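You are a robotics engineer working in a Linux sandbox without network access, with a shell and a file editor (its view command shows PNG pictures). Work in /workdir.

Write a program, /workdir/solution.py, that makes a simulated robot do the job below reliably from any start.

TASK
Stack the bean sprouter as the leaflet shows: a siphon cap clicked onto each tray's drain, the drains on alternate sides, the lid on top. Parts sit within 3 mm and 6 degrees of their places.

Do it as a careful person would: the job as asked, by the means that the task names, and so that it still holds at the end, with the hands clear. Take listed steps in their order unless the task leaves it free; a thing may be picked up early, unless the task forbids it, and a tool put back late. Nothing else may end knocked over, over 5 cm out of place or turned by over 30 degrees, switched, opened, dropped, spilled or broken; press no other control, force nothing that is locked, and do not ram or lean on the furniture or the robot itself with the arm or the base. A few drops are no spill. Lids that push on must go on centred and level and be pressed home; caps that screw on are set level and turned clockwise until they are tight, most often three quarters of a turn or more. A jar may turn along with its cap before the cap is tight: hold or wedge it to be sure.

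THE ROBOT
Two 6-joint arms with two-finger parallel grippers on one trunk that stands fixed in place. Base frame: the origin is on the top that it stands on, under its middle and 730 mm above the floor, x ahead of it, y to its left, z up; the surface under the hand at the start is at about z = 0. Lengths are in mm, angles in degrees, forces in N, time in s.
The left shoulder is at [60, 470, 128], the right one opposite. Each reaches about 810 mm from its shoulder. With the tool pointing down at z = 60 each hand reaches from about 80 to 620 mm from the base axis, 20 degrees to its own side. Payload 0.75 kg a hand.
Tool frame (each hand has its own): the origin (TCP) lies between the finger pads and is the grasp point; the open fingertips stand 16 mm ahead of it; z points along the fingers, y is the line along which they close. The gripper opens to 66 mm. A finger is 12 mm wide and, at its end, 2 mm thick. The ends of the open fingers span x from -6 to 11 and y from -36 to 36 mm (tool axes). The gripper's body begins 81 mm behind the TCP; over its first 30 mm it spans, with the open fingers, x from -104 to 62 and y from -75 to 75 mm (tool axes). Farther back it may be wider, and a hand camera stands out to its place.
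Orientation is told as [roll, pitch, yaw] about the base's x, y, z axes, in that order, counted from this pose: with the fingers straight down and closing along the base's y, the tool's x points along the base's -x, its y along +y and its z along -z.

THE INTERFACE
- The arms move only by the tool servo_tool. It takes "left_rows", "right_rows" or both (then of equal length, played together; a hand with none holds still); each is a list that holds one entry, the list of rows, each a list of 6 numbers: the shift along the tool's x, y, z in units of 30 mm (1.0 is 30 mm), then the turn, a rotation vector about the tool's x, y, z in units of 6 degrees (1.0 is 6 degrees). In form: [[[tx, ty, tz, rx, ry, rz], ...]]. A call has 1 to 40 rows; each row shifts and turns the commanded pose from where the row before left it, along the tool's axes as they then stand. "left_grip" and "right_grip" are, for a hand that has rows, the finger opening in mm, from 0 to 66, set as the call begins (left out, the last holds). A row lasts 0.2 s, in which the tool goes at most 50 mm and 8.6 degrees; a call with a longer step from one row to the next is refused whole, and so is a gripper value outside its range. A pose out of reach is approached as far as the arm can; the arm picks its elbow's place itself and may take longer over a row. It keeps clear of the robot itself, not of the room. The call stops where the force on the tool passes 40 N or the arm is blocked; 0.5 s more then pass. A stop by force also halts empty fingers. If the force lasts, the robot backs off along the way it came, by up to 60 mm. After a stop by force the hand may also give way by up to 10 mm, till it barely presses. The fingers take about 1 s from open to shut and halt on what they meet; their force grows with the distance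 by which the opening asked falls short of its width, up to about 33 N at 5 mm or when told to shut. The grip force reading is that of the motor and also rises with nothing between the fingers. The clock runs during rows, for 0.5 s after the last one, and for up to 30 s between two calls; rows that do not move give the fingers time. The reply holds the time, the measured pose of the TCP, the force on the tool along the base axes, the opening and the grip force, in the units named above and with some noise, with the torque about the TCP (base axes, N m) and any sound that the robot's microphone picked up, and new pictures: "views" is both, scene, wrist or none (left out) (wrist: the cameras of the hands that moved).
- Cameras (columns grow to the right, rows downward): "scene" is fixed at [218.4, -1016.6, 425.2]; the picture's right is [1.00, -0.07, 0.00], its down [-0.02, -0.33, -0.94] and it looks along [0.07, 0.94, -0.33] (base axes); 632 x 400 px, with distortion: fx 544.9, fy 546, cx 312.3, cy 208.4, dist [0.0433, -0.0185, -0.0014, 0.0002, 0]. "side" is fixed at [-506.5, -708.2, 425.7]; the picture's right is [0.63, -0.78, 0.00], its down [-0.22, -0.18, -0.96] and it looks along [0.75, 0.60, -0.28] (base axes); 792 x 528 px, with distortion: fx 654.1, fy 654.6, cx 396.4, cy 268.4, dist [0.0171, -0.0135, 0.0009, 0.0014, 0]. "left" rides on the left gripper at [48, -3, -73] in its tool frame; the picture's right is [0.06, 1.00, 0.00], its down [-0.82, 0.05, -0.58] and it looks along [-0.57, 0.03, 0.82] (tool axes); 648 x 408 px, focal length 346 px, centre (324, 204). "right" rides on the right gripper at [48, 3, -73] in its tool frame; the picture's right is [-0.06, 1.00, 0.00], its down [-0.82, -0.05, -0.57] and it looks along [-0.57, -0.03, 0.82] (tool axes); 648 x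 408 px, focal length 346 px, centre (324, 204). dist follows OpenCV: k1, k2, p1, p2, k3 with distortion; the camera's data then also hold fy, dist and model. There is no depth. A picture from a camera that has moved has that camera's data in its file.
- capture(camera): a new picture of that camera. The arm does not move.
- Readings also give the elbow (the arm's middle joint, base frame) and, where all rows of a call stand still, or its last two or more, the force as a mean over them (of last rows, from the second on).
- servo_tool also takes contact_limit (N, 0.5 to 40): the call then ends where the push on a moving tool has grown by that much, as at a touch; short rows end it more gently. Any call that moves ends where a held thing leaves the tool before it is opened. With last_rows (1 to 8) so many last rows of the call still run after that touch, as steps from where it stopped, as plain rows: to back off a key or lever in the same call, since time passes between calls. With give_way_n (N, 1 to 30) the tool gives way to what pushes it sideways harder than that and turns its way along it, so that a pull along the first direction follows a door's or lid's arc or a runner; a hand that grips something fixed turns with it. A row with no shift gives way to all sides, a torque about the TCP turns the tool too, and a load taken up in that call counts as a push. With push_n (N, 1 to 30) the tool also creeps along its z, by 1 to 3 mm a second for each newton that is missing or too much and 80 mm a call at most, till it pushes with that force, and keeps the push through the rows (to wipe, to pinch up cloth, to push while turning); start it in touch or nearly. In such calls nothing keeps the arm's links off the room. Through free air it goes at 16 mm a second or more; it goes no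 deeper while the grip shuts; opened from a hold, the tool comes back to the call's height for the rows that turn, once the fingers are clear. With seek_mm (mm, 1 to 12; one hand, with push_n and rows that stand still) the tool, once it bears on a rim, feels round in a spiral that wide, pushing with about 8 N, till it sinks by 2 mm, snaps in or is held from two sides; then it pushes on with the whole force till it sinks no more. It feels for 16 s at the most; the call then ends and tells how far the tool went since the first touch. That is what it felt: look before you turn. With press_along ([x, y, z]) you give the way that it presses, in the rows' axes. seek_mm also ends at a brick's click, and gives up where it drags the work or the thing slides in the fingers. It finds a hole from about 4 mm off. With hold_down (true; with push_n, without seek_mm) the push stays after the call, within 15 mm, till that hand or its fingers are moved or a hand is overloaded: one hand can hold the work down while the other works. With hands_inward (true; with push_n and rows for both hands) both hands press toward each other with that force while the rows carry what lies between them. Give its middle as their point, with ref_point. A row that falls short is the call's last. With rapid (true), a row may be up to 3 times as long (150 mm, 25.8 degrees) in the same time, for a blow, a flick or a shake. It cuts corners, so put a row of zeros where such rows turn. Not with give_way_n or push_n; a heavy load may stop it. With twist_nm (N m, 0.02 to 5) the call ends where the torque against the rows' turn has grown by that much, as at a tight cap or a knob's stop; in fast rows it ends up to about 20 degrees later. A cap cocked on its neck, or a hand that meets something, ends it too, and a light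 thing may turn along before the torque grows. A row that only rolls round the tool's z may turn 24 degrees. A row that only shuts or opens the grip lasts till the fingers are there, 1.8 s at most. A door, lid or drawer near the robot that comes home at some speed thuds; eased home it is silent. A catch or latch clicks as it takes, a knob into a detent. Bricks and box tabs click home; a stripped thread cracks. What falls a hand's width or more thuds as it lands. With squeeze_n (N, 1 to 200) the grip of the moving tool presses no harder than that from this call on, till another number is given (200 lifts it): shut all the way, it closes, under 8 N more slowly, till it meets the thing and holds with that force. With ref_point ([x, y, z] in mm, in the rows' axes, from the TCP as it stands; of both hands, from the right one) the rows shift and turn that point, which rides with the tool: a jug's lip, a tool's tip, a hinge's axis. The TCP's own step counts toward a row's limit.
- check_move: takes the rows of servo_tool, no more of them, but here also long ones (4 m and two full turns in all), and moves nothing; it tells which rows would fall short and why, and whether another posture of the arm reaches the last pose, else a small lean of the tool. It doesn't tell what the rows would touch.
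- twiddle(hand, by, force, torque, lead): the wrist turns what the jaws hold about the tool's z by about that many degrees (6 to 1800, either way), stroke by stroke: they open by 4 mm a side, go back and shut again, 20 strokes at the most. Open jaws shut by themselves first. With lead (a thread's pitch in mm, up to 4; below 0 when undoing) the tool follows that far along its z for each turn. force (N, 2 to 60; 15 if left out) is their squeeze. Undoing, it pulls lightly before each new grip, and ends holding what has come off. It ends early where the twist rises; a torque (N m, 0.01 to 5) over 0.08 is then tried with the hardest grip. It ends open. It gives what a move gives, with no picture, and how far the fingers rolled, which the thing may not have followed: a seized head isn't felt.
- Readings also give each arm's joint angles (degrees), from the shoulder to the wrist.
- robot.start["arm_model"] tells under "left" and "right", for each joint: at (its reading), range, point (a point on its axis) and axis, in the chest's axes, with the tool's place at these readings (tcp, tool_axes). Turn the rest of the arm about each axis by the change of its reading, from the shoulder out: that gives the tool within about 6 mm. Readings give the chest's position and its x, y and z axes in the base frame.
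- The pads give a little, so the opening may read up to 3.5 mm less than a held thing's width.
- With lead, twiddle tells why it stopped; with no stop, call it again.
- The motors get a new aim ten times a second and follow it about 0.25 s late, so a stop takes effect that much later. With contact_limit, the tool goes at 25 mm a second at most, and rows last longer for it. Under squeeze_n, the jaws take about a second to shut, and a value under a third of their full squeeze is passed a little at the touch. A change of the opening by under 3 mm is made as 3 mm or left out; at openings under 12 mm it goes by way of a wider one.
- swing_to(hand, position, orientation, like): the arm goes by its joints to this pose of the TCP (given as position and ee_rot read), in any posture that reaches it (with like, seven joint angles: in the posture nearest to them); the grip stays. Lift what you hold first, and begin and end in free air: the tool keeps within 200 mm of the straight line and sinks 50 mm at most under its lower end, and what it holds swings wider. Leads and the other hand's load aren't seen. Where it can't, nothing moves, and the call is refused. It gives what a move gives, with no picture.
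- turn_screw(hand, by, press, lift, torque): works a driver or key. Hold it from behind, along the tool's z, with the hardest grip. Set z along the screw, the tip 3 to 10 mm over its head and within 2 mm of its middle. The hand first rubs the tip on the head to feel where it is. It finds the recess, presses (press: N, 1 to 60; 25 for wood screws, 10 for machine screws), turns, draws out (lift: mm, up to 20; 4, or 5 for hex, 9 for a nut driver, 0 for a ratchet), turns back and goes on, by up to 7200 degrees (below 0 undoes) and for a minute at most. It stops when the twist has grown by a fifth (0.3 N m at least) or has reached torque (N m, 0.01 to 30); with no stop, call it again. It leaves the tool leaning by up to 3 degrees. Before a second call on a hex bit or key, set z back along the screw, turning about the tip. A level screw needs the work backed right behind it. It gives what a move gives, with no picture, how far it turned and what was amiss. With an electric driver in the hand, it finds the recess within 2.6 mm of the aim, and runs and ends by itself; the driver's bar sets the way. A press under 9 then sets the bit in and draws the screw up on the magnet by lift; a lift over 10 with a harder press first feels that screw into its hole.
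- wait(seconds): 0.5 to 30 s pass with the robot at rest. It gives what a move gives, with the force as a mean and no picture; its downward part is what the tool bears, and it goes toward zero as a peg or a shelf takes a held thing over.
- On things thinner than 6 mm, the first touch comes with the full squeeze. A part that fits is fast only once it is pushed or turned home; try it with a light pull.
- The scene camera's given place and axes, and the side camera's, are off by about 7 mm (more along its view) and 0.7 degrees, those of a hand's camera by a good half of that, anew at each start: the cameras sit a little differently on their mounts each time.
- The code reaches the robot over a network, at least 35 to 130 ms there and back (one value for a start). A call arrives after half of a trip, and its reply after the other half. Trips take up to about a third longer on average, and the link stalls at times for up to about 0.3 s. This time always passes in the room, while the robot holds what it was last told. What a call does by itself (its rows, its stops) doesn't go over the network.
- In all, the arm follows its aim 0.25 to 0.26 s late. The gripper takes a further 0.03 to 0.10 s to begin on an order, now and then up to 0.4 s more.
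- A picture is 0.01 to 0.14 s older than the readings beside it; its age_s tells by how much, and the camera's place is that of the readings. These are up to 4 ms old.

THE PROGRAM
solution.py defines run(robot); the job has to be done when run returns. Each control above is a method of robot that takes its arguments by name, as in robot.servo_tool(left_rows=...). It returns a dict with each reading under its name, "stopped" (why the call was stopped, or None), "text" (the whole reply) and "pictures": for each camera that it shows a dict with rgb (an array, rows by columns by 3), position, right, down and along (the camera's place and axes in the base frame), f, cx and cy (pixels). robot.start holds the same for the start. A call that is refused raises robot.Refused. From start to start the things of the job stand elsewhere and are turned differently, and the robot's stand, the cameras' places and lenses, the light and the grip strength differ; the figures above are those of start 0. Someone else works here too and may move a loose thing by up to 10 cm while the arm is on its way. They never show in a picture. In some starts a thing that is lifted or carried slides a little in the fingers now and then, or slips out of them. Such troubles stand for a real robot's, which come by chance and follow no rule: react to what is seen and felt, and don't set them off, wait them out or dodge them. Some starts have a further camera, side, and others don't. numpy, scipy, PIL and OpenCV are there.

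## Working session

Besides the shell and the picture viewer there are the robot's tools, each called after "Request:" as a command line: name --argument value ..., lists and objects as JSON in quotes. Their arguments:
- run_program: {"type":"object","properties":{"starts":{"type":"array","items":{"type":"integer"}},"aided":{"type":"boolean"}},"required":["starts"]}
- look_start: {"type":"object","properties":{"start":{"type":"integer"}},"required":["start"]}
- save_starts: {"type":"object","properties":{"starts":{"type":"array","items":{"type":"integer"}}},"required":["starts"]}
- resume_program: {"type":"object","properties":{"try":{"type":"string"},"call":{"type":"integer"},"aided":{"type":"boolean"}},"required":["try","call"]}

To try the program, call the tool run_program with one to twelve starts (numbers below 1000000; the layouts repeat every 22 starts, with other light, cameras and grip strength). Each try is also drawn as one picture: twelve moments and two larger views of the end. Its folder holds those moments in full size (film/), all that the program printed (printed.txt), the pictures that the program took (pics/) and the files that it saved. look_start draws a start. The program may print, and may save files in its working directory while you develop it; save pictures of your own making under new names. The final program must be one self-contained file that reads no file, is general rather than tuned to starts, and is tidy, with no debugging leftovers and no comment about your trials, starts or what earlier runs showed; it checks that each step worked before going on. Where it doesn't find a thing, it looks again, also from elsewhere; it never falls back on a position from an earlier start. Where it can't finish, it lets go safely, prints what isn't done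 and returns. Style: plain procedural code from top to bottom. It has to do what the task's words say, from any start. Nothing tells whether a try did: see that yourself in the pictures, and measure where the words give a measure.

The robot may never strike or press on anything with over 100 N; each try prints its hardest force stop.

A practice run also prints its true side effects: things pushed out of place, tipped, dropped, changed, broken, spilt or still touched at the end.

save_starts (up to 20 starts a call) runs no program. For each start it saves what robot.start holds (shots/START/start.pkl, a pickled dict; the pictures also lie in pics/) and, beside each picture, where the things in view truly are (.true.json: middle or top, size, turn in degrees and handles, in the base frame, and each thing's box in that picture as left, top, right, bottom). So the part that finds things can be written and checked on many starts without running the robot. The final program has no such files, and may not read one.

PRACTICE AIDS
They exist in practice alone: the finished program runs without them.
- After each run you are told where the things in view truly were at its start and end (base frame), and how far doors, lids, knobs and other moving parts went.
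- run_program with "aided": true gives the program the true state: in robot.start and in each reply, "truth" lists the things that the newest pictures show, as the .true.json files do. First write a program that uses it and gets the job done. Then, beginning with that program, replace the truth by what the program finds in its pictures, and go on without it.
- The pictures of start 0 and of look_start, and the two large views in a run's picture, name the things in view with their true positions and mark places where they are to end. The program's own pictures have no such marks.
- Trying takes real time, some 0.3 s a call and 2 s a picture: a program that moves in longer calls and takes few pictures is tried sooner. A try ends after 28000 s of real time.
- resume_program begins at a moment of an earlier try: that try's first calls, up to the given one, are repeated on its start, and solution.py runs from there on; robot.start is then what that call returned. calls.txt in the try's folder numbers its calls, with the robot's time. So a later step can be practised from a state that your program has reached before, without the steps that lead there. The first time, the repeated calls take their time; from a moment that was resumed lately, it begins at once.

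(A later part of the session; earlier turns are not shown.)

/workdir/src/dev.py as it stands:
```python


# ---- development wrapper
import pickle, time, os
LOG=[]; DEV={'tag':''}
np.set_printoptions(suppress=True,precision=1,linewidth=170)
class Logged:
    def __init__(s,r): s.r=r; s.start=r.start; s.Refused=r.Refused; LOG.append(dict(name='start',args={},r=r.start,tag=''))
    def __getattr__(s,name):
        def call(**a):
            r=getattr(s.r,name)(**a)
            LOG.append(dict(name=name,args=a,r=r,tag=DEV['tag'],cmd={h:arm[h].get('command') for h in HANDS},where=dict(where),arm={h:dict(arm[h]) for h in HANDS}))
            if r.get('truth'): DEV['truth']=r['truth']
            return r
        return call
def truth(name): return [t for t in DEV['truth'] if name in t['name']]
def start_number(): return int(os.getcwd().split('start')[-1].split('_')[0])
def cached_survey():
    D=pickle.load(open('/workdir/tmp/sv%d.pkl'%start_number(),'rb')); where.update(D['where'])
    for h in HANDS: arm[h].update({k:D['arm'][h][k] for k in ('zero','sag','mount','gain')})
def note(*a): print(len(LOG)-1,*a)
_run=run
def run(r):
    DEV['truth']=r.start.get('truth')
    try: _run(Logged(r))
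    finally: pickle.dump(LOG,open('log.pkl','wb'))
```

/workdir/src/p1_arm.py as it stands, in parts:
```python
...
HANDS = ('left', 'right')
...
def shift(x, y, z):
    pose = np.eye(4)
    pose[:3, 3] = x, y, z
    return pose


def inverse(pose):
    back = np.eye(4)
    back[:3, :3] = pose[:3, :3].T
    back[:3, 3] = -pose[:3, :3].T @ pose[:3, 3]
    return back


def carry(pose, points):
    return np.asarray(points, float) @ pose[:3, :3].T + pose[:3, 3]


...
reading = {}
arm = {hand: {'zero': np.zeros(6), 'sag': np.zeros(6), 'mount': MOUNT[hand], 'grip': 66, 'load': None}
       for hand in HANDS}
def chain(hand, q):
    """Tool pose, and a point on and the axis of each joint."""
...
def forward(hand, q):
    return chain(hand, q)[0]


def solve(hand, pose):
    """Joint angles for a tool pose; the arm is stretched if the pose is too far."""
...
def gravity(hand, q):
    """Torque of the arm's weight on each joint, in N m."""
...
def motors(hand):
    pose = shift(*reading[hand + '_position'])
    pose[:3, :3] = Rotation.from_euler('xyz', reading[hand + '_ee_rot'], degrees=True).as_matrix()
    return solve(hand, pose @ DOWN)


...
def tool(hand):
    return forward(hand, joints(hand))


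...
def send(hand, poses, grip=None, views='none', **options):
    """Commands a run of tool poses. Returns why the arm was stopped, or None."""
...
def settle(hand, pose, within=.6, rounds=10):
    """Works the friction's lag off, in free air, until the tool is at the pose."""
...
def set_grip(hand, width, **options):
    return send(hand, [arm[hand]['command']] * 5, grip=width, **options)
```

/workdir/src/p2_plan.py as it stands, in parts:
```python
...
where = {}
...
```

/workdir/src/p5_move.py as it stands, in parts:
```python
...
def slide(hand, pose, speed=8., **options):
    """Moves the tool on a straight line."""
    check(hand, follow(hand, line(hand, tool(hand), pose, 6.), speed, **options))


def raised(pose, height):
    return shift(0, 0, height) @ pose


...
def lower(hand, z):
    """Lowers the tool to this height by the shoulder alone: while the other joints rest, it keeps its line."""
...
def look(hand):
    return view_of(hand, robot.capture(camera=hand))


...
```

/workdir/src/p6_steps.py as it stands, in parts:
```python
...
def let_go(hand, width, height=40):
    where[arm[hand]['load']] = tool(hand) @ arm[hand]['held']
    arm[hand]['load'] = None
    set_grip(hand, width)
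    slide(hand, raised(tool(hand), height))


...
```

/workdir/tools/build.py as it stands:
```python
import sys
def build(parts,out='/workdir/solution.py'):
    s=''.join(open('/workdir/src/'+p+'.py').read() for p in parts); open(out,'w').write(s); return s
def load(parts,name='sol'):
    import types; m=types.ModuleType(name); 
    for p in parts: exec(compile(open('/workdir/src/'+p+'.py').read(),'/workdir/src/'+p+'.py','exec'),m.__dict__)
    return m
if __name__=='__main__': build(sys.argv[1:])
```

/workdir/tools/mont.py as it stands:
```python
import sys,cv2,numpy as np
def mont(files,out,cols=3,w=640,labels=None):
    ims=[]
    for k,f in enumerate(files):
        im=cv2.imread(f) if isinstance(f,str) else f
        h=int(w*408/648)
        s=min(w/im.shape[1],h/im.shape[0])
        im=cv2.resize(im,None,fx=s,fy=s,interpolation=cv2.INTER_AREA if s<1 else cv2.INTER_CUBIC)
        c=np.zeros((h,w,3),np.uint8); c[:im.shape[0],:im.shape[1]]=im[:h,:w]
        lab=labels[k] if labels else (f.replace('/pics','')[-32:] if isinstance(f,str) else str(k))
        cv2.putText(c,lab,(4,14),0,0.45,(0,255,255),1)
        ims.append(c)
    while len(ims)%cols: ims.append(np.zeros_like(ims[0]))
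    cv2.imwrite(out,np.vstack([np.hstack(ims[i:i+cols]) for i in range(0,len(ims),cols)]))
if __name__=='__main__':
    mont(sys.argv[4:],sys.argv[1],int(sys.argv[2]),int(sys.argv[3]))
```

View /workdir/tmp/m.png

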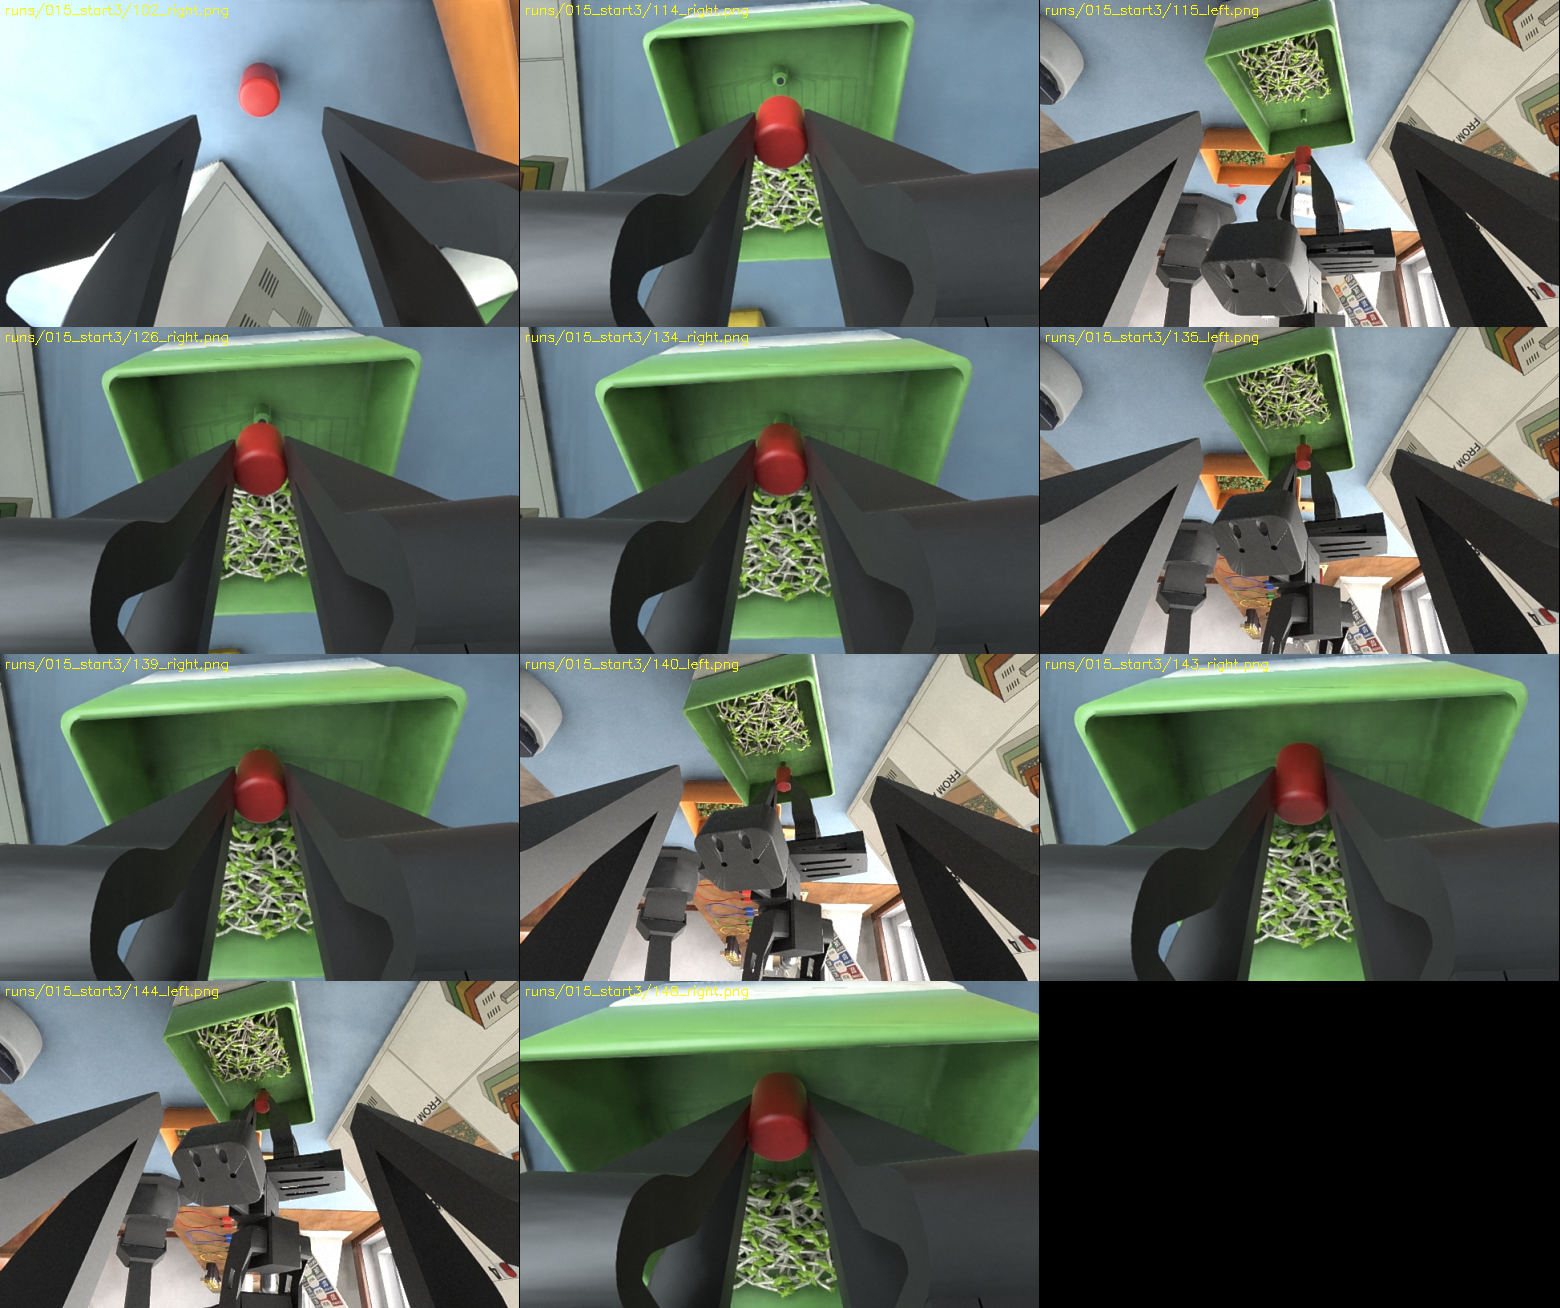

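```bash
cd /workdir; python3 - <<'EOF'
import pickle
L=pickle.load(open('runs/015_start3/log.pkl','rb'))
base=set(L[3]['r'])
for k in range(110,125):
    e=L[k]
    if e['name']!='servo_tool': continue
    r=e['r']; print(k,{a:b for a,b in e['args'].items() if 'rows' not in a},r['clock'],r['right_position'],r['right_ee_rot'],r['right_contact_force'],r['right_grip_width'],r['right_grip_force'])
    print('   ',[l for l in r['text'].split('\n') if not l.startswith(('left','right_','chest','clock','right joints'))])
print([ (k,l) for k,e in enumerate(L) for l in e['r'].get('text','').split('\n') if any(w in l.lower() for w in ('sound','heard','click','thud','microph'))])
EOF
```

```text
110 {'views': 'none'} 222.7 [311.9, -42.0, 90.5] [2.3, -0.4, 108.9] [-7.1, -12.3, -1.9] 17.1 22.2
    []
111 {'views': 'none'} 224.2 [311.9, -42.8, 88.3] [2.6, -0.1, 108.9] [-9.7, -15.2, 1.9] 17.1 21.6
    []
112 {'views': 'none'} 225.8 [312.0, -42.6, 88.2] [2.6, -0.1, 108.9] [-10.4, -16.5, 3.8] 17.1 22.0
    []
115 {'push_n': 10, 'seek_mm': 4, 'views': 'none'} 229.8 [310.3, -40.3, 80.6] [2.5, -0.3, 109.2] [2.0, 2.5, 1.2] 16.9 21.9
    ['the right tool went since the first touch: [-1.6, 0.7, -6.0]', 'stopped in row 3 (right hand): it sank and bears again, or is held from two sides; the commanded pose is now the measured one']
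118 {'push_n': 15, 'views': 'none'} 231.6 [311.4, -38.7, 79.4] [1.5, -1.1, 109.2] [4.1, 7.6, 18.2] 16.8 22.3
    []
119 {'push_n': 22, 'views': 'none'} 233.1 [311.1, -37.6, 74.1] [1.0, -1.7, 109.3] [2.8, 4.8, 25.4] 16.0 22.1
    []
120 {'push_n': 30, 'views': 'none'} 234.7 [311.2, -37.0, 64.3] [0.7, -1.9, 109.2] [2.4, 3.9, 30.9] 16.0 21.8
    []
123 {'right_grip': 28.0, 'views': 'none'} 236.6 [316.3, -35.6, 64.6] [-0.5, -2.3, 109.2] [3.4, 1.8, 24.8] 27.3 0.0
    []
124 {'views': 'none'} 237.6 [316.4, -35.3, 65.2] [-1.5, -3.2, 109.3] [-8.5, -12.9, -2.7] 28.1 0.4
    ['stops so far: 1, the hardest at 48 N', 'stopped in row 3 (right hand): the force on the tool passed its limit at 48 N (the readings are from after the stop); the commanded pose is now the measured one']
[]
```

```bash
cd /workdir; export OMP_NUM_THREADS=1
cat > tools/stiff.py <<'EOF'
import sys; sys.path.insert(0,'tools')
from data import *
S=load(['p1_arm'])
for run in sys.argv[1:]:
  L=pickle.load(open(run+'/log.pkl','rb'))
  for h in S.HANDS:
    R=[]
    for k,e in enumerate(L):
        if e['name']!='servo_tool' or h+'_rows' not in e['args']: continue
        if e['r']['stopped'] or 'push_n' in e['args']: break
        S.reading.update(e['r']); q=S.motors(h); c=S.solve(h,e['cmd'][h]); P,pts,ax=S.chain(h,q)
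        F=np.array(e['r'][h+'_contact_force']); M=np.array(e['r'][h+'_wrist_torque'])
        tau=(np.cross(ax,P[:3,3]-pts)@F)/1000+ax@M
        R.append((c-q,tau,S.gravity(h,q),q))
    if len(R)<25: continue
    d,t,g,q=(np.array(x) for x in zip(*R)); print(run,h,len(R))
    for j in range(6):
        A=np.column_stack([-t[:,j],g[:,j],np.ones(len(R))]); x=np.linalg.lstsq(A,d[:,j],rcond=None)[0]
        print('  ',j,'deg/Nm %.3f g %.3f c %.2f res %.2f'%(*x,(A@x-d[:,j]).std()),'tau sd %.2f  d sd %.2f'%(t[:,j].std(),d[:,j].std()))
EOF
python3 tools/stiff.py runs/015_start3 runs/012_start3 runs/010_start5 runs/011_start17
```

```text
runs/015_start3 left 25
   0 deg/Nm 0.010 g 0.000 c -0.03 res 0.23 tau sd 0.38  d sd 0.23
   1 deg/Nm 0.318 g -0.115 c 0.33 res 0.63 tau sd 2.17  d sd 0.97
   2 deg/Nm 0.045 g -0.178 c 0.35 res 0.19 tau sd 2.57  d sd 0.23
   3 deg/Nm 0.745 g -0.792 c 0.07 res 0.23 tau sd 0.21  d sd 0.29
   4 deg/Nm 0.014 g 0.280 c 0.03 res 0.15 tau sd 1.58  d sd 0.15
   5 deg/Nm 0.246 g 28.154 c -0.01 res 0.30 tau sd 0.03  d sd 0.30
runs/015_start3 right 69
   0 deg/Nm 0.004 g 0.000 c -0.06 res 0.72 tau sd 0.61  d sd 0.72
   1 deg/Nm 0.324 g -0.038 c -0.16 res 1.11 tau sd 2.42  d sd 1.36
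   2 deg/Nm 0.173 g 0.277 c -0.66 res 0.90 tau sd 2.83  d sd 1.02
   3 deg/Nm -1.043 g -0.746 c 0.01 res 1.19 tau sd 0.33  d sd 1.25
   4 deg/Nm -0.106 g -0.230 c -0.31 res 0.81 tau sd 1.80  d sd 0.83
   5 deg/Nm 97.857 g -47.107 c 3.12 res 21.35 tau sd 0.05  d sd 21.85
runs/012_start3 left 107
   0 deg/Nm 0.271 g 0.000 c 0.05 res 0.12 tau sd 0.32  d sd 0.15
   1 deg/Nm 0.103 g -0.186 c 0.70 res 1.11 tau sd 2.47  d sd 1.17
   2 deg/Nm 0.065 g -0.202 c 0.69 res 0.33 tau sd 4.22  d sd 0.43
   3 deg/Nm 0.169 g -1.070 c -0.05 res 0.18 tau sd 0.14  d sd 0.19
   4 deg/Nm -0.023 g -1.498 c 0.09 res 0.26 tau sd 3.08  d sd 0.27
   5 deg/Nm 2.486 g 6.826 c 0.01 res 0.18 tau sd 0.04  d sd 0.20
runs/010_start5 left 39
   0 deg/Nm 0.221 g 0.000 c 0.25 res 0.21 tau sd 0.31  d sd 0.22
   1 deg/Nm -0.397 g -0.297 c 0.36 res 0.84 tau sd 1.42  d sd 1.06
   2 deg/Nm 0.095 g -0.711 c 2.18 res 0.19 tau sd 4.93  d sd 0.50
   3 deg/Nm 0.083 g -2.386 c -0.89 res 0.29 tau sd 0.15  d sd 0.32
   4 deg/Nm -0.031 g -0.811 c -0.05 res 0.28 tau sd 3.18  d sd 0.30
   5 deg/Nm 1.359 g 30.639 c 0.34 res 0.30 tau sd 0.04  d sd 0.31
runs/010_start5 right 59
   0 deg/Nm 0.344 g 0.000 c -0.27 res 1.21 tau sd 0.37  d sd 1.22
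   1 deg/Nm 0.019 g -0.169 c 0.18 res 1.12 tau sd 1.38  d sd 1.16
   2 deg/Nm 0.091 g -0.102 c 0.30 res 0.40 tau sd 4.11  d sd 0.55
   3 deg/Nm -0.366 g -1.673 c 0.73 res 0.68 tau sd 0.20  d sd 0.71
   4 deg/Nm -0.009 g -0.619 c -0.15 res 0.22 tau sd 2.67  d sd 0.23
   5 deg/Nm -1.047 g -2840.408 c -0.45 res 1.30 tau sd 0.03  d sd 5.19
runs/011_start17 left 35
   0 deg/Nm 0.138 g 0.000 c 0.03 res 0.25 tau sd 0.36  d sd 0.25
   1 deg/Nm 0.014 g -0.028 c -0.42 res 0.93 tau sd 1.25  d sd 0.93
   2 deg/Nm 0.056 g -0.583 c 2.10 res 0.30 tau sd 3.86  d sd 0.37
   3 deg/Nm 0.246 g -0.440 c -0.11 res 0.28 tau sd 0.20  d sd 0.28
   4 deg/Nm 0.025 g -0.706 c -0.13 res 0.20 tau sd 2.66  d sd 0.22
   5 deg/Nm 5.230 g 559.104 c 0.07 res 0.28 tau sd 0.03  d sd 0.34
runs/011_start17 right 46
   0 deg/Nm 0.523 g 0.000 c -0.18 res 0.42 tau sd 0.40  d sd 0.47
   1 deg/Nm -0.034 g -0.055 c -0.06 res 1.09 tau sd 1.31  d sd 1.10
   2 deg/Nm 0.089 g 1.628 c -5.79 res 0.42 tau sd 4.09  d sd 0.65
   3 deg/Nm 0.033 g -2.080 c 0.55 res 0.38 tau sd 0.19  d sd 0.42
   4 deg/Nm -0.007 g -2.072 c 0.04 res 0.31 tau sd 2.56  d sd 0.37
   5 deg/Nm -1.441 g -2722.667 c -0.14 res 1.06 tau sd 0.03  d sd 2.62
```

```bash
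cd /workdir; export OMP_NUM_THREADS=1
cat > tools/stiff.py <<'EOF'
import sys; sys.path.insert(0,'tools')
from data import *
S=load(['p1_arm'])
for run in sys.argv[1:]:
  L=pickle.load(open(run+'/log.pkl','rb'))
  for h in S.HANDS:
    A=[];b=[]
    for k,e in enumerate(L):
        if e['name']!='servo_tool' or h+'_rows' not in e['args'] or len(e['args'][h+'_rows'][0])==40: continue
        if e['r']['stopped'] or 'push_n' in e['args']: break
        S.reading.update(e['r']); q=S.motors(h); c=S.solve(h,e['cmd'][h]); P,pts,ax=S.chain(h,q); g=S.gravity(h,q)
        J=np.cross(ax,P[:3,3]-pts)/1000; N=-np.linalg.pinv(J)
        A.append(np.hstack([N*(c-q),N[:,[1,2,4]]*g[[1,2,4]],N[:,[1,2]]])); b.append(e['r'][h+'_contact_force'])
    if len(b)<25: continue
    A=np.vstack(A); b=np.concatenate(b); x=np.linalg.lstsq(A,b,rcond=None)[0]
    print(run,h,len(b)//3,'K',x[:6],'g',x[6:9],'c',x[9:],'res %.2f of %.2f'%((A@x-b).std(),b.std()))
EOF
python3 tools/stiff.py runs/015_start3 runs/012_start3 runs/013_start3 runs/010_start5 runs/011_start17
```

```text
runs/015_start3 left 25 K [ 0.86  2.33  5.84  1.55  3.1  -0.  ] g [  0.35   1.72 -16.56] c [-1.6  -2.11] res 4.40 of 5.86
runs/015_start3 right 64 K [ 2.97  2.68  8.49  2.87  4.97 -0.  ] g [-0.09 -1.65  2.98] c [1.31 4.83] res 4.18 of 6.68
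runs/012_start3 left 107 K [ 2.05  2.84 13.01  2.24  6.68  0.  ] g [ 0.45 -0.93  9.33] c [-1.41  2.65] res 6.86 of 9.86
runs/013_start3 left 235 K [1.01 3.72 9.99 2.32 7.27 0.  ] g [  -0.59 -176.49  152.34] c [ 12.08 608.48] res 4.73 of 5.98
runs/010_start5 left 39 K [ 0.88  1.33 13.44  0.7   1.69 -0.  ] g [ 0.3  25.63 -3.91] c [ -1.44 -84.01] res 3.88 of 10.41
runs/010_start5 right 55 K [ 2.08  2.25 12.08  1.59  6.35  0.  ] g [0.52 8.65 4.76] c [ -2.59 -27.91] res 5.08 of 8.80
runs/011_start17 left 35 K [ 1.51  2.09 10.07  2.25 11.71 -0.  ] g [ -0.07  30.07 -14.78] c [   0.29 -102.09] res 5.58 of 8.61
runs/011_start17 right 43 K [ 1.88  2.07 13.17  1.91  6.27  0.  ] g [ 0.14 -2.13  2.34] c [-0.45 10.33] res 4.75 of 8.54
```

```bash
cd /workdir; export OMP_NUM_THREADS=1; sed -n '1,3p;112,119p' runs/015_start3/calls.txt | cut -c1-200
cat >> src/dev.py <<'EOF'
def restore(run,k):
    e=pickle.load(open('/workdir/runs/%s/log.pkl'%run,'rb'))[k]; where.update(e['where']); reading.update(e['r'])
    for h in HANDS:
        arm[h].update(e['arm'][h])
        if e['r'].get('stopped') and h+'_rows' in e['args']: arm[h].update(command=forward(h,motors(h)),bias=np.zeros(6))
def extra(): return [l for l in reading['text'].split('\n') if not l.startswith(('left','right_','chest','clock','right joints','stops so'))]
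EOF
cat > src/x_press.py <<'EOF'

def run(r):
    global robot
    robot=r; restore('015_start3',115); h='right'; st=arm[h]; P=tool(h)
    cap=carry(P@st['held'],[0,0,11.5]); note('cap top',cap)
    let_go(h,28,20); look('left'); look(h); set_grip(h,0)
    tip=shift(3.4,0,16); T=shift(*cap)@shift(*-P[:3,3])@P@inverse(tip)
    settle(h,raised(T,5),.7,6); look(h)
    q0=motors(h); lower(h,T[2,3]-1)
    for k in range(22):
        send(h,[raised(st['command'],-1),raised(st['command'],-2),raised(st['command'],-2)])
        q=motors(h); note(carry(tool(h)@tip,[0,0,0])-cap,np.round(100*(solve(h,st['command'])-q)).astype(int),reading['right_contact_force'],extra())
        if reading['stopped'] or reading['right_contact_force'][2]>35: break
    look('left'); look(h)
    slide(h,raised(T,40)); look('left'); look(h)
EOF
python3 tools/build.py p1_arm p2_plan p3_vision p4_survey p4b_caps p5_move p6_steps x_press dev
```

```text
1 5.1 s servo_tool
2 8.7 s servo_tool
3 12.6 s servo_tool
112 225.8 s servo_tool
113 225.9 s capture
114 225.9 s capture
115 229.8 s servo_tool
116 229.9 s capture
117 230.0 s capture
118 231.6 s servo_tool
119 233.1 s servo_tool
```

```bash
cd /workdir && ls && wc -l src/*.py && cat src/p1_arm.py
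```

```text
pics
runs
shots
solution.py
src
start0
tmp
tools
   32 src/dev.py
  268 src/p1_arm.py
  173 src/p2_plan.py
  258 src/p3_vision.py
  131 src/p4_survey.py
  100 src/p4b_caps.py
  201 src/p5_move.py
  164 src/p6_steps.py
   30 src/x_cap.py
   65 src/x_nest.py
   15 src/x_press.py
   36 src/x_survey.py
   25 src/x_sysid.py
 1498 total
"""Stacks the bean sprouter: three trays with their siphon caps on the dish, the lid on top.

Lengths are in mm and angles in degrees. Poses are 4 x 4 matrices in the base frame.
"""
import cv2
import numpy as np
from scipy.spatial.transform import Rotation

robot = None
HANDS = ('left', 'right')
OTHER = {'left': 'right', 'right': 'left'}
SIDE = {'left': -1, 'right': 1}
UP = np.array([0., 0., 1.])


class GiveUp(Exception):
    """The job cannot go on."""


class Retry(Exception):
    """A step did not work and has to be begun anew."""


# ---------------------------------------------------------------- geometry

def turn(axis, angle):
    """Pose that turns about the x (0), y (1) or z (2) axis."""
    c, s = np.cos(np.radians(angle)), np.sin(np.radians(angle))
    i, j = (axis + 1) % 3, (axis + 2) % 3
    pose = np.eye(4)
    pose[i, i], pose[i, j], pose[j, i], pose[j, j] = c, -s, s, c
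    return pose


def shift(x, y, z):
    pose = np.eye(4)
    pose[:3, 3] = x, y, z
    return pose


def inverse(pose):
    back = np.eye(4)
    back[:3, :3] = pose[:3, :3].T
    back[:3, 3] = -pose[:3, :3].T @ pose[:3, 3]
    return back


def carry(pose, points):
    return np.asarray(points, float) @ pose[:3, :3].T + pose[:3, 3]


def from_steps(steps):
    """Pose from a shift and a rotation vector."""
    pose = shift(*steps[:3])
    pose[:3, :3] = cv2.Rodrigues(np.radians(np.array(steps[3:], float)))[0]
    return pose


def to_steps(pose):
    return np.r_[pose[:3, 3], np.degrees(Rotation.from_matrix(pose[:3, :3]).as_rotvec())]


def from_axes(x, y, z, place):
    pose = shift(*place)
    u, _, v = np.linalg.svd(np.column_stack([x, y, z]))
    pose[:3, :3] = u @ v
    return pose


def unit(vector):
    return vector / (np.linalg.norm(vector, axis=-1, keepdims=True) + 1e-9)


def wrap(angle):
    return (angle + 180) % 360 - 180


def heading(vector):
    return np.degrees(np.arctan2(vector[1], vector[0]))


def lean(pose):
    return np.degrees(np.arccos(np.clip(pose[2, 2], -1, 1)))


def level(pose, z):
    """The same pose, upright and at height z."""
    return shift(pose[0, 3], pose[1, 3], z) @ turn(2, heading(pose[:3, 0]))


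# ---------------------------------------------------------------- the arms

DOWN = turn(1, 180)
FLANGE = shift(199.7, 0, 0) @ turn(1, -90) @ DOWN
JOINT_LOW = np.array([-150, -60, 24, -150, 14, -171])
JOINT_HIGH = np.array([150, 66, 165, 150, 122, 171])
FRICTION = np.array([.17, .55, .35, .17, .25, .15])
MOUNT = {hand: from_axes([-.0599 * s, .9982, 0], [-.8166, -.0489 * s, -.5752], [-.5741, -.0344 * s, .818],
                         [47.7, 2.9 * s, -73]) for hand, s in SIDE.items()}

reading = {}
arm = {hand: {'zero': np.zeros(6), 'sag': np.zeros(6), 'mount': MOUNT[hand], 'grip': 66, 'load': None}
       for hand in HANDS}


def chain(hand, q):
    """Tool pose, and a point on and the axis of each joint."""
    waist = shift(60, -470 * SIDE[hand], 128) @ turn(2, q[0])
    elbow = waist @ turn(1, q[1]) @ shift(59.55, 0, 300) @ turn(1, q[2] - 90)
    wrist = elbow @ shift(300, 0, 0) @ turn(0, q[3]) @ turn(1, q[4])
    points = np.array([f[:3, 3] for f in (waist, waist, elbow, elbow, wrist, wrist)])
    axes = np.array([UP, waist[:3, 1], waist[:3, 1], elbow[:3, 0], wrist[:3, 1], wrist[:3, 0]])
    return wrist @ turn(0, q[5]) @ FLANGE, points, axes


def forward(hand, q):
    return chain(hand, q)[0]


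def solve(hand, pose):
    """Joint angles for a tool pose; the arm is stretched if the pose is too far."""
    d = pose[:3, 3] - 199.7 * pose[:3, 2] - [60, -470 * SIDE[hand], 128]
    upper, crank, span = np.hypot(59.55, 300), np.arctan2(59.55, 300), np.linalg.norm(d)
    at_shoulder = np.arccos(np.clip((upper ** 2 + span ** 2 - 300 ** 2) / (2 * upper * span), -1, 1))
    at_elbow = np.arccos(np.clip((upper ** 2 + 300 ** 2 - span ** 2) / (600 * upper), -1, 1))
    q = np.degrees([np.arctan2(d[1], d[0]), np.arctan2(np.hypot(d[0], d[1]), d[2]) - at_shoulder - crank,
                    np.pi - at_elbow + crank])
    m = (turn(2, q[0]) @ turn(1, q[1] + q[2] - 90))[:3, :3].T @ pose[:3, :3] @ FLANGE[:3, :3].T
    return np.r_[q, np.degrees([np.arctan2(m[1, 0], -m[2, 0]), np.arccos(np.clip(m[0, 0], -1, 1)),
                                np.arctan2(m[0, 1], m[0, 2])])]


def in_range(q):
    """Degrees left to the nearest joint limit."""
    return min((q - JOINT_LOW).min(), (JOINT_HIGH - q).min())


def gravity(hand, q):
    """Torque of the arm's weight on each joint, in N m."""
    pose, points, axes = chain(hand, q)
    shoulder, elbow, wrist = points[::2]
    places = np.array([shoulder + .68 * (elbow - shoulder), elbow + .35 * (wrist - elbow),
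                       elbow + .84 * (wrist - elbow), wrist + 47 * pose[:3, 2],
                       wrist + 118 * pose[:3, 2] - 12 * pose[:3, 0]])
    borne = np.triu(np.tile([.79, .32, .41, .11, .6], (6, 1)), -1)
    lever = borne @ places - borne.sum(1)[:, None] * points
    return 9.81e-3 * (lever[:, 0] * axes[:, 1] - lever[:, 1] * axes[:, 0])


def bend(hand, q):
    """True joint angles less those that the motors read."""
    return arm[hand]['zero'] + arm[hand]['sag'] * gravity(hand, q)


def to_motors(hand, q):
    return q - bend(hand, q - bend(hand, q))


def motors(hand):
    pose = shift(*reading[hand + '_position'])
    pose[:3, :3] = Rotation.from_euler('xyz', reading[hand + '_ee_rot'], degrees=True).as_matrix()
    return solve(hand, pose @ DOWN)


def joints(hand):
    q = motors(hand)
    return q + bend(hand, q)


def tool(hand):
    return forward(hand, joints(hand))


def opening(hand):
    return reading[hand + '_grip_width']


def lead(hand, q, sense):
    """How far the command has to be ahead of joints that move in the given sense."""
    load = gravity(hand, q)[1]
    ahead = FRICTION * sense + arm[hand]['bias']
    ahead[1] += .08 * abs(load) * sense[1] + .8 - .18 * load
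    return ahead


def begin_arms():
    reading.update(robot.start)
    for hand in HANDS:
        arm[hand].update(bias=np.zeros(6), sense=np.zeros(6))
        q = motors(hand)
        arm[hand]['command'] = forward(hand, q + lead(hand, q, np.zeros(6)))


def send(hand, poses, grip=None, views='none', **options):
    """Commands a run of tool poses. Returns why the arm was stopped, or None."""
    state, rows = arm[hand], []
    for pose in poses:
        step = to_steps(inverse(state['command']) @ pose)
        count = int(max(np.linalg.norm(step[:3]) / 45, np.linalg.norm(step[3:]) / 8)) + 1
        for left in range(count, 0, -1):
            step = to_steps(inverse(state['command']) @ pose) / left
            rows.append([float(v) for v in step / [30, 30, 30, 6, 6, 6]])
            state['command'] = state['command'] @ from_steps(step)
    if grip is not None:
        state['grip'] = options[hand + '_grip'] = float(grip)
    for first in range(0, len(rows), 40):
        options.update({hand + '_rows': [rows[first:first + 40]], 'views': views if first + 40 >= len(rows) else 'none'})
        reading.update(robot.servo_tool(**options))
        if reading['stopped']:
            state.update(command=forward(hand, motors(hand)), bias=np.zeros(6))
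            break
    return reading['stopped']


def follow(hand, path, speed=30., **options):
    """Moves through true joint positions, easing in and out; speed is in mm a row."""
    state = arm[hand]
    path = np.array([motors(hand)] + [to_motors(hand, q) for q in path])
    places = np.array([forward(hand, q)[:3, 3] for q in path])
    length = np.maximum(np.linalg.norm(np.diff(places, axis=0), axis=1), 4.5 * np.abs(np.diff(path, axis=0)).max(1))
    length = np.r_[0, np.cumsum(length + 1e-6)]
    share = np.linspace(0, 1, int(1.4 * length[-1] / speed) + 2)[1:]
    poses, last = [], path[0]
    for at in length[-1] * (share - .12 * np.sin(2 * np.pi * share)):
        q = np.array([np.interp(at, length, column) for column in path.T])
        moves = np.abs(q - last) > .15
        state['sense'] = np.where(moves, np.sign(q - last), state['sense'])
        last = np.where(moves, q, last)
        poses.append(forward(hand, q + lead(hand, q, state['sense'])))
    return send(hand, poses + poses[-1:], **options)


def line(hand, start, end, step=12.):
    """Joint positions along a straight line between two tool poses."""
    rotation = to_steps(inverse(start) @ end)[3:]
    way = end[:3, 3] - start[:3, 3]
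    count = int(max(np.linalg.norm(way) / step, np.linalg.norm(rotation) / 6)) + 1
    return [solve(hand, shift(*(way * share)) @ start @ from_steps(np.r_[0, 0, 0, rotation * share]))
            for share in np.linspace(0, 1, count + 1)[1:]]


def learn_lead(hand):
    """Takes note of how far the arm trails its command. The tool has to be in free air."""
    state, q = arm[hand], motors(hand)
    state['bias'] += solve(hand, state['command']) - q - lead(hand, q, state['sense'])


def settle(hand, pose, within=.6, rounds=10):
    """Works the friction's lag off, in free air, until the tool is at the pose."""
    state, goal = arm[hand], to_motors(hand, solve(hand, pose))
    for _ in range(rounds):
        miss = to_steps(inverse(pose) @ tool(hand))
        if np.linalg.norm(miss[:3]) < within and np.linalg.norm(miss[3:]) < within / 2:
            break
        error = goal - motors(hand)
        active = np.abs(error) > [.08, .1, .1, .2, .2, .3]
        sense = np.where(active, np.sign(error), state['sense'])
        slack = lead(hand, goal, sense) - lead(hand, goal, state['sense'])
        command = solve(hand, state['command']) + error * [.7, 1, .9, .6, .6, .7] + slack * [.3, .85, .6, .2, .3, .2]
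        state['sense'] = sense
        if send(hand, [forward(hand, command)] * 2):
            return reading['stopped']
    learn_lead(hand)
    return None


def set_grip(hand, width, **options):
    return send(hand, [arm[hand]['command']] * 5, grip=width, **options)
```

```bash
cd /workdir && cat src/x_press.py src/dev.py src/p6_steps.py
```

```text
def run(r):
    global robot
    robot=r; restore('015_start3',115); h='right'; st=arm[h]; P=tool(h)
    cap=carry(P@st['held'],[0,0,11.5]); note('cap top',cap)
    let_go(h,28,20); look('left'); look(h); set_grip(h,0)
    tip=shift(3.4,0,16); T=shift(*cap)@shift(*-P[:3,3])@P@inverse(tip)
    settle(h,raised(T,5),.7,6); look(h)
    q0=motors(h); lower(h,T[2,3]-1)
    for k in range(22):
        send(h,[raised(st['command'],-1),raised(st['command'],-2),raised(st['command'],-2)])
        q=motors(h); note(carry(tool(h)@tip,[0,0,0])-cap,np.round(100*(solve(h,st['command'])-q)).astype(int),reading['right_contact_force'],extra())
        if reading['stopped'] or reading['right_contact_force'][2]>35: break
    look('left'); look(h)
    slide(h,raised(T,40)); look('left'); look(h)


# ---- development wrapper
import pickle, time, os
LOG=[]; DEV={'tag':''}
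np.set_printoptions(suppress=True,precision=1,linewidth=170)
class Logged:
    def __init__(s,r): s.r=r; s.start=r.start; s.Refused=r.Refused; LOG.append(dict(name='start',args={},r=r.start,tag=''))
    def __getattr__(s,name):
        def call(**a):
            r=getattr(s.r,name)(**a)
            LOG.append(dict(name=name,args=a,r=r,tag=DEV['tag'],cmd={h:arm[h].get('command') for h in HANDS},where=dict(where),arm={h:dict(arm[h]) for h in HANDS}))
            if r.get('truth'): DEV['truth']=r['truth']
            return r
        return call
def truth(name): return [t for t in DEV['truth'] if name in t['name']]
def start_number(): return int(os.getcwd().split('start')[-1].split('_')[0])
def cached_survey():
    D=pickle.load(open('/workdir/tmp/sv%d.pkl'%start_number(),'rb')); where.update(D['where'])
    for h in HANDS: arm[h].update({k:D['arm'][h][k] for k in ('zero','sag','mount','gain')})
def note(*a): print(len(LOG)-1,*a)
_run=run
def run(r):
    DEV['truth']=r.start.get('truth')
    try: _run(Logged(r))
    finally: pickle.dump(LOG,open('log.pkl','wb'))
def restore(run,k):
    e=pickle.load(open('/workdir/runs/%s/log.pkl'%run,'rb'))[k]; where.update(e['where']); reading.update(e['r'])
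    for h in HANDS:
        arm[h].update(e['arm'][h])
        if e['r'].get('stopped') and h+'_rows' in e['args']: arm[h].update(command=forward(h,motors(h)),bias=np.zeros(6))
def extra(): return [l for l in reading['text'].split('\n') if not l.startswith(('left','right_','chest','clock','right joints','stops so'))]


# ---------------------------------------------------------------- taking and letting go

def take(hand, name, grasp, width, size, pose):
    """Goes down from just above the grasp, shuts the fingers and lifts; pose is the thing's."""
    check(hand, settle(hand, raised(grasp, 22), 1.5, 3))
    slide(hand, raised(grasp, 2), grip=width)
    check(hand, settle(hand, grasp, 1.2, 3))
    note('at grasp', to_steps(inverse(grasp) @ tool(hand)))
    set_grip(hand, 0)
    note('grip', opening(hand))
    if not size - 3.5 < opening(hand) < size + 2 or opening(hand) < 1:
        raise Retry('the fingers did not get hold of the %s' % name)
    held = inverse(tool(hand)) @ pose
    arm[hand].update(load=name, held=held)
    slide(hand, raised(tool(hand), 25))


def let_go(hand, width, height=40):
    where[arm[hand]['load']] = tool(hand) @ arm[hand]['held']
    arm[hand]['load'] = None
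    set_grip(hand, width)
    slide(hand, raised(tool(hand), height))


# ---------------------------------------------------------------- trays and lid

def look_at(hand, target, slants, distance):
    poses = [pose for pose, _, _ in viewpoints(hand, target, slants, distance, obstacles(hand))]
    go(hand, min(poses, key=lambda pose: travel(hand, pose)))
    return look(hand)


def take_box(hand, name, seats):
    view = look_at(hand, where[name][:3, 3] + 20 * UP, (15, 30), 280)
    fit = fit_outline(view, name, where[name], (15, 15, 4, 1.5, 1.5, 8), (45, 24, 12, 6))
    note('look', name, to_steps(inverse(where[name]) @ fit['pose']), round(fit['match'], 2), round(fit['whole'], 2))
    where[name] = fit['pose']
    _, grasp, goal = plan_carry(hand, name, seats)
    go(hand, raised(where[name] @ grasp, 45))
    fit = fit_outline(look(hand), name, where[name], (15, 15, 2, 1, 1, 6), (60, 30, 12, 6))
    if fit:
        note('above', to_steps(inverse(where[name]) @ fit['pose']), round(fit['match'], 2), round(fit['whole'], 2))
    if not fit or fit['match'] < .4 or np.linalg.norm(fit['pose'][:3, 3] - where[name][:3, 3]) > 9:
        raise Retry('the %s is not where it was' % name)
    take(hand, name, where[name] @ grasp, 40 if name == 'lid' else 34, 16 if name == 'lid' else 3, where[name])
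    return goal


def watch_pose(eye, name, holder):
    lower_pose = where[BELOW[name]]
    target = lower_pose[:3, 3] + 40 * UP

    def cost(viewpoint):
        pose, bearing, slant = viewpoint
        askew = abs((bearing - heading(lower_pose[:3, 0]) + 90) % 180 - 90)
        return (abs(askew - 20) / 2 + abs(wrap(bearing - heading(holder[:3, 3] - target))) / 6 + abs(slant - 45) / 2
                + max(0, 15 - in_range(solve(eye, pose))))

    return min(viewpoints(eye, target, (35, 45, 55), 290, obstacles(eye, other_at=holder), 23), key=cost)[0]


def wiggle(hand, goal, radius):
    share = np.linspace(0, 1, 33)[1:]
    sizes = radius * np.minimum(1, np.minimum(2 * share, 6 * (1 - share)))
    path = [goal @ shift(size * np.cos(angle), size * np.sin(angle), 0) @ turn(2, .3 * size * np.sin(angle * 5 / 3))
            for size, angle in zip(sizes, 6 * np.pi * share)]
    check(hand, follow(hand, [solve(hand, pose @ inverse(arm[hand]['held'])) for pose in path], 2.))


def gap(goal, pose):
    """How far the highest corner stands above its seat."""
    return carry(inverse(goal) @ pose, ring(75, 55, 5, 0, 2))[:, 2].max()


def set_box(hand, name, goal):
    eye, below, state = OTHER[hand], BELOW[name], arm[hand]
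    go(eye, watch_pose(eye, name, goal @ inverse(state['held'])))
    DEV['tag'] = 'ref ' + name
    fit = fit_outline(look(eye), below, where[below], (8, 8, 4, .5, .5, 5))
    note('ref', to_steps(inverse(where[below]) @ fit['pose']), round(fit['match'], 2), round(fit['whole'], 2))
    where[below] = fit['pose']
    goal = facing(seat(name, where[below]), goal)

    def watch(label):
        DEV['tag'] = label + ' ' + name
        fit = fit_outline(look(eye), name, tool(hand) @ state['held'], (6, 6, 6, 3, 3, 3), (40, 24, 12, 6))
        DEV['tag'] = ''
        if not fit or fit['match'] < .4:
            raise Retry('the %s is not seen in the hand' % name)
        state['held'] = inverse(tool(hand)) @ fit['pose']
        note(label, to_steps(inverse(goal) @ fit['pose']), round(fit['match'], 2), 'gap %.1f' % gap(goal, fit['pose']))
        return fit['pose']

    go(hand, raised(goal, 32) @ inverse(state['held']))
    watch('hover')
    for rounds in (3, 6):
        check(hand, settle(hand, over(hand, raised(goal, FOOT) @ inverse(state['held']), 6), .8, rounds))
        watch('near')
    lower(hand, (goal @ inverse(state['held']))[2, 3] - 1)
    for radius in (3, 5, None):
        if gap(goal, watch('down')) < 3:
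            break
        if radius is None:
            raise Retry('the %s does not go into its seat' % name)
        wiggle(hand, raised(goal, -1), radius)
    let_go(hand, 40 if name == 'lid' else 26)
    DEV['tag'] = 'after ' + name
    fit = fit_outline(look(eye), name, where[name], (4, 4, 4, 2, 2, 3), (12, 6))
    DEV['tag'] = ''
    note('after', to_steps(inverse(goal) @ fit['pose']), round(fit['match'], 2), 'gap %.1f' % gap(goal, fit['pose']))
    where[name] = level(fit['pose'], 40. * list(BELOW).index(name) + 39)
    go(eye, park(eye))
    set_grip(hand, 66)


# ---------------------------------------------------------------- caps

def tidy(pose):
    """A cap's pose with a small lean taken for a fault of the eye."""
    axis = pose[:3, 2]
    return cap_frame(pose[:3, 3], posture(pose) * UP if posture(pose) else unit(axis * [1, 1, abs(axis[2]) > .17]))


def inspect_cap(name):
    pose = where[name]

    def cost(viewpoint):
        pose_, bearing, slant = viewpoint
        end_on = abs((turn(2, bearing) @ turn(1, -slant))[:3, 2] @ pose[:3, 2])
        return travel('right', pose_) / 600 - min(end_on, .8)

    go('right', min(viewpoints('right', pose[:3, 3], (25, 40, 52), 200, obstacles('right')), key=cost)[0])
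    view = look('right')
    fits = cap_fits([view], pose)
    if not fits:
        raise Retry('a cap is not where it was')
    vote = bore_vote(fits[0])
    new = blend(fits, pose, (3, 3, 3, 4, 4, 4))
    note('inspect', to_steps(inverse(pose) @ new), 'vote %.2f' % vote, round(fits[0]['match'], 2))
    where[name] = tidy(cap_frame(new[:3, 3], new[:3, 2] * (1 if vote > 0 else -1)))


def take_cap(name, width, grasp, cap):
    set_grip('right', width)
    go('right', raised(grasp, 35))
    fits = cap_fits([look('right')], cap)
    if not fits:
        raise Retry('a cap is not where it was')
    seen = blend(fits, cap, (3, 3, 3, 5, 5, 5))
    note('above cap', seen[:3, 3] - cap[:3, 3], 'axis', seen[:3, 2] * 57, 'vote %.2f' % bore_vote(fits[0]), round(fits[0]['match'], 2))
    move = shift(*seen[:3, 3] - cap[:3, 3])
    take('right', name, move @ grasp, width, 23 if abs(grasp[:3, 1] @ cap[:3, 2]) > .7 else 18, move @ cap)


def put_cap(name, goal):
    pose = goal @ inverse(arm['right']['held'])
    go('right', raised(pose, 30), 20.)
    slide('right', raised(pose, 4))
    check('right', settle('right', raised(pose, -1), 1.2, 3))
    note('put', to_steps(inverse(pose) @ tool('right')))
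    let_go('right', opening('right') + 18, 35)
    where[name] = tidy(shift(*where[name][:2, 3] - goal[:2, 3], 0) @ goal)
```

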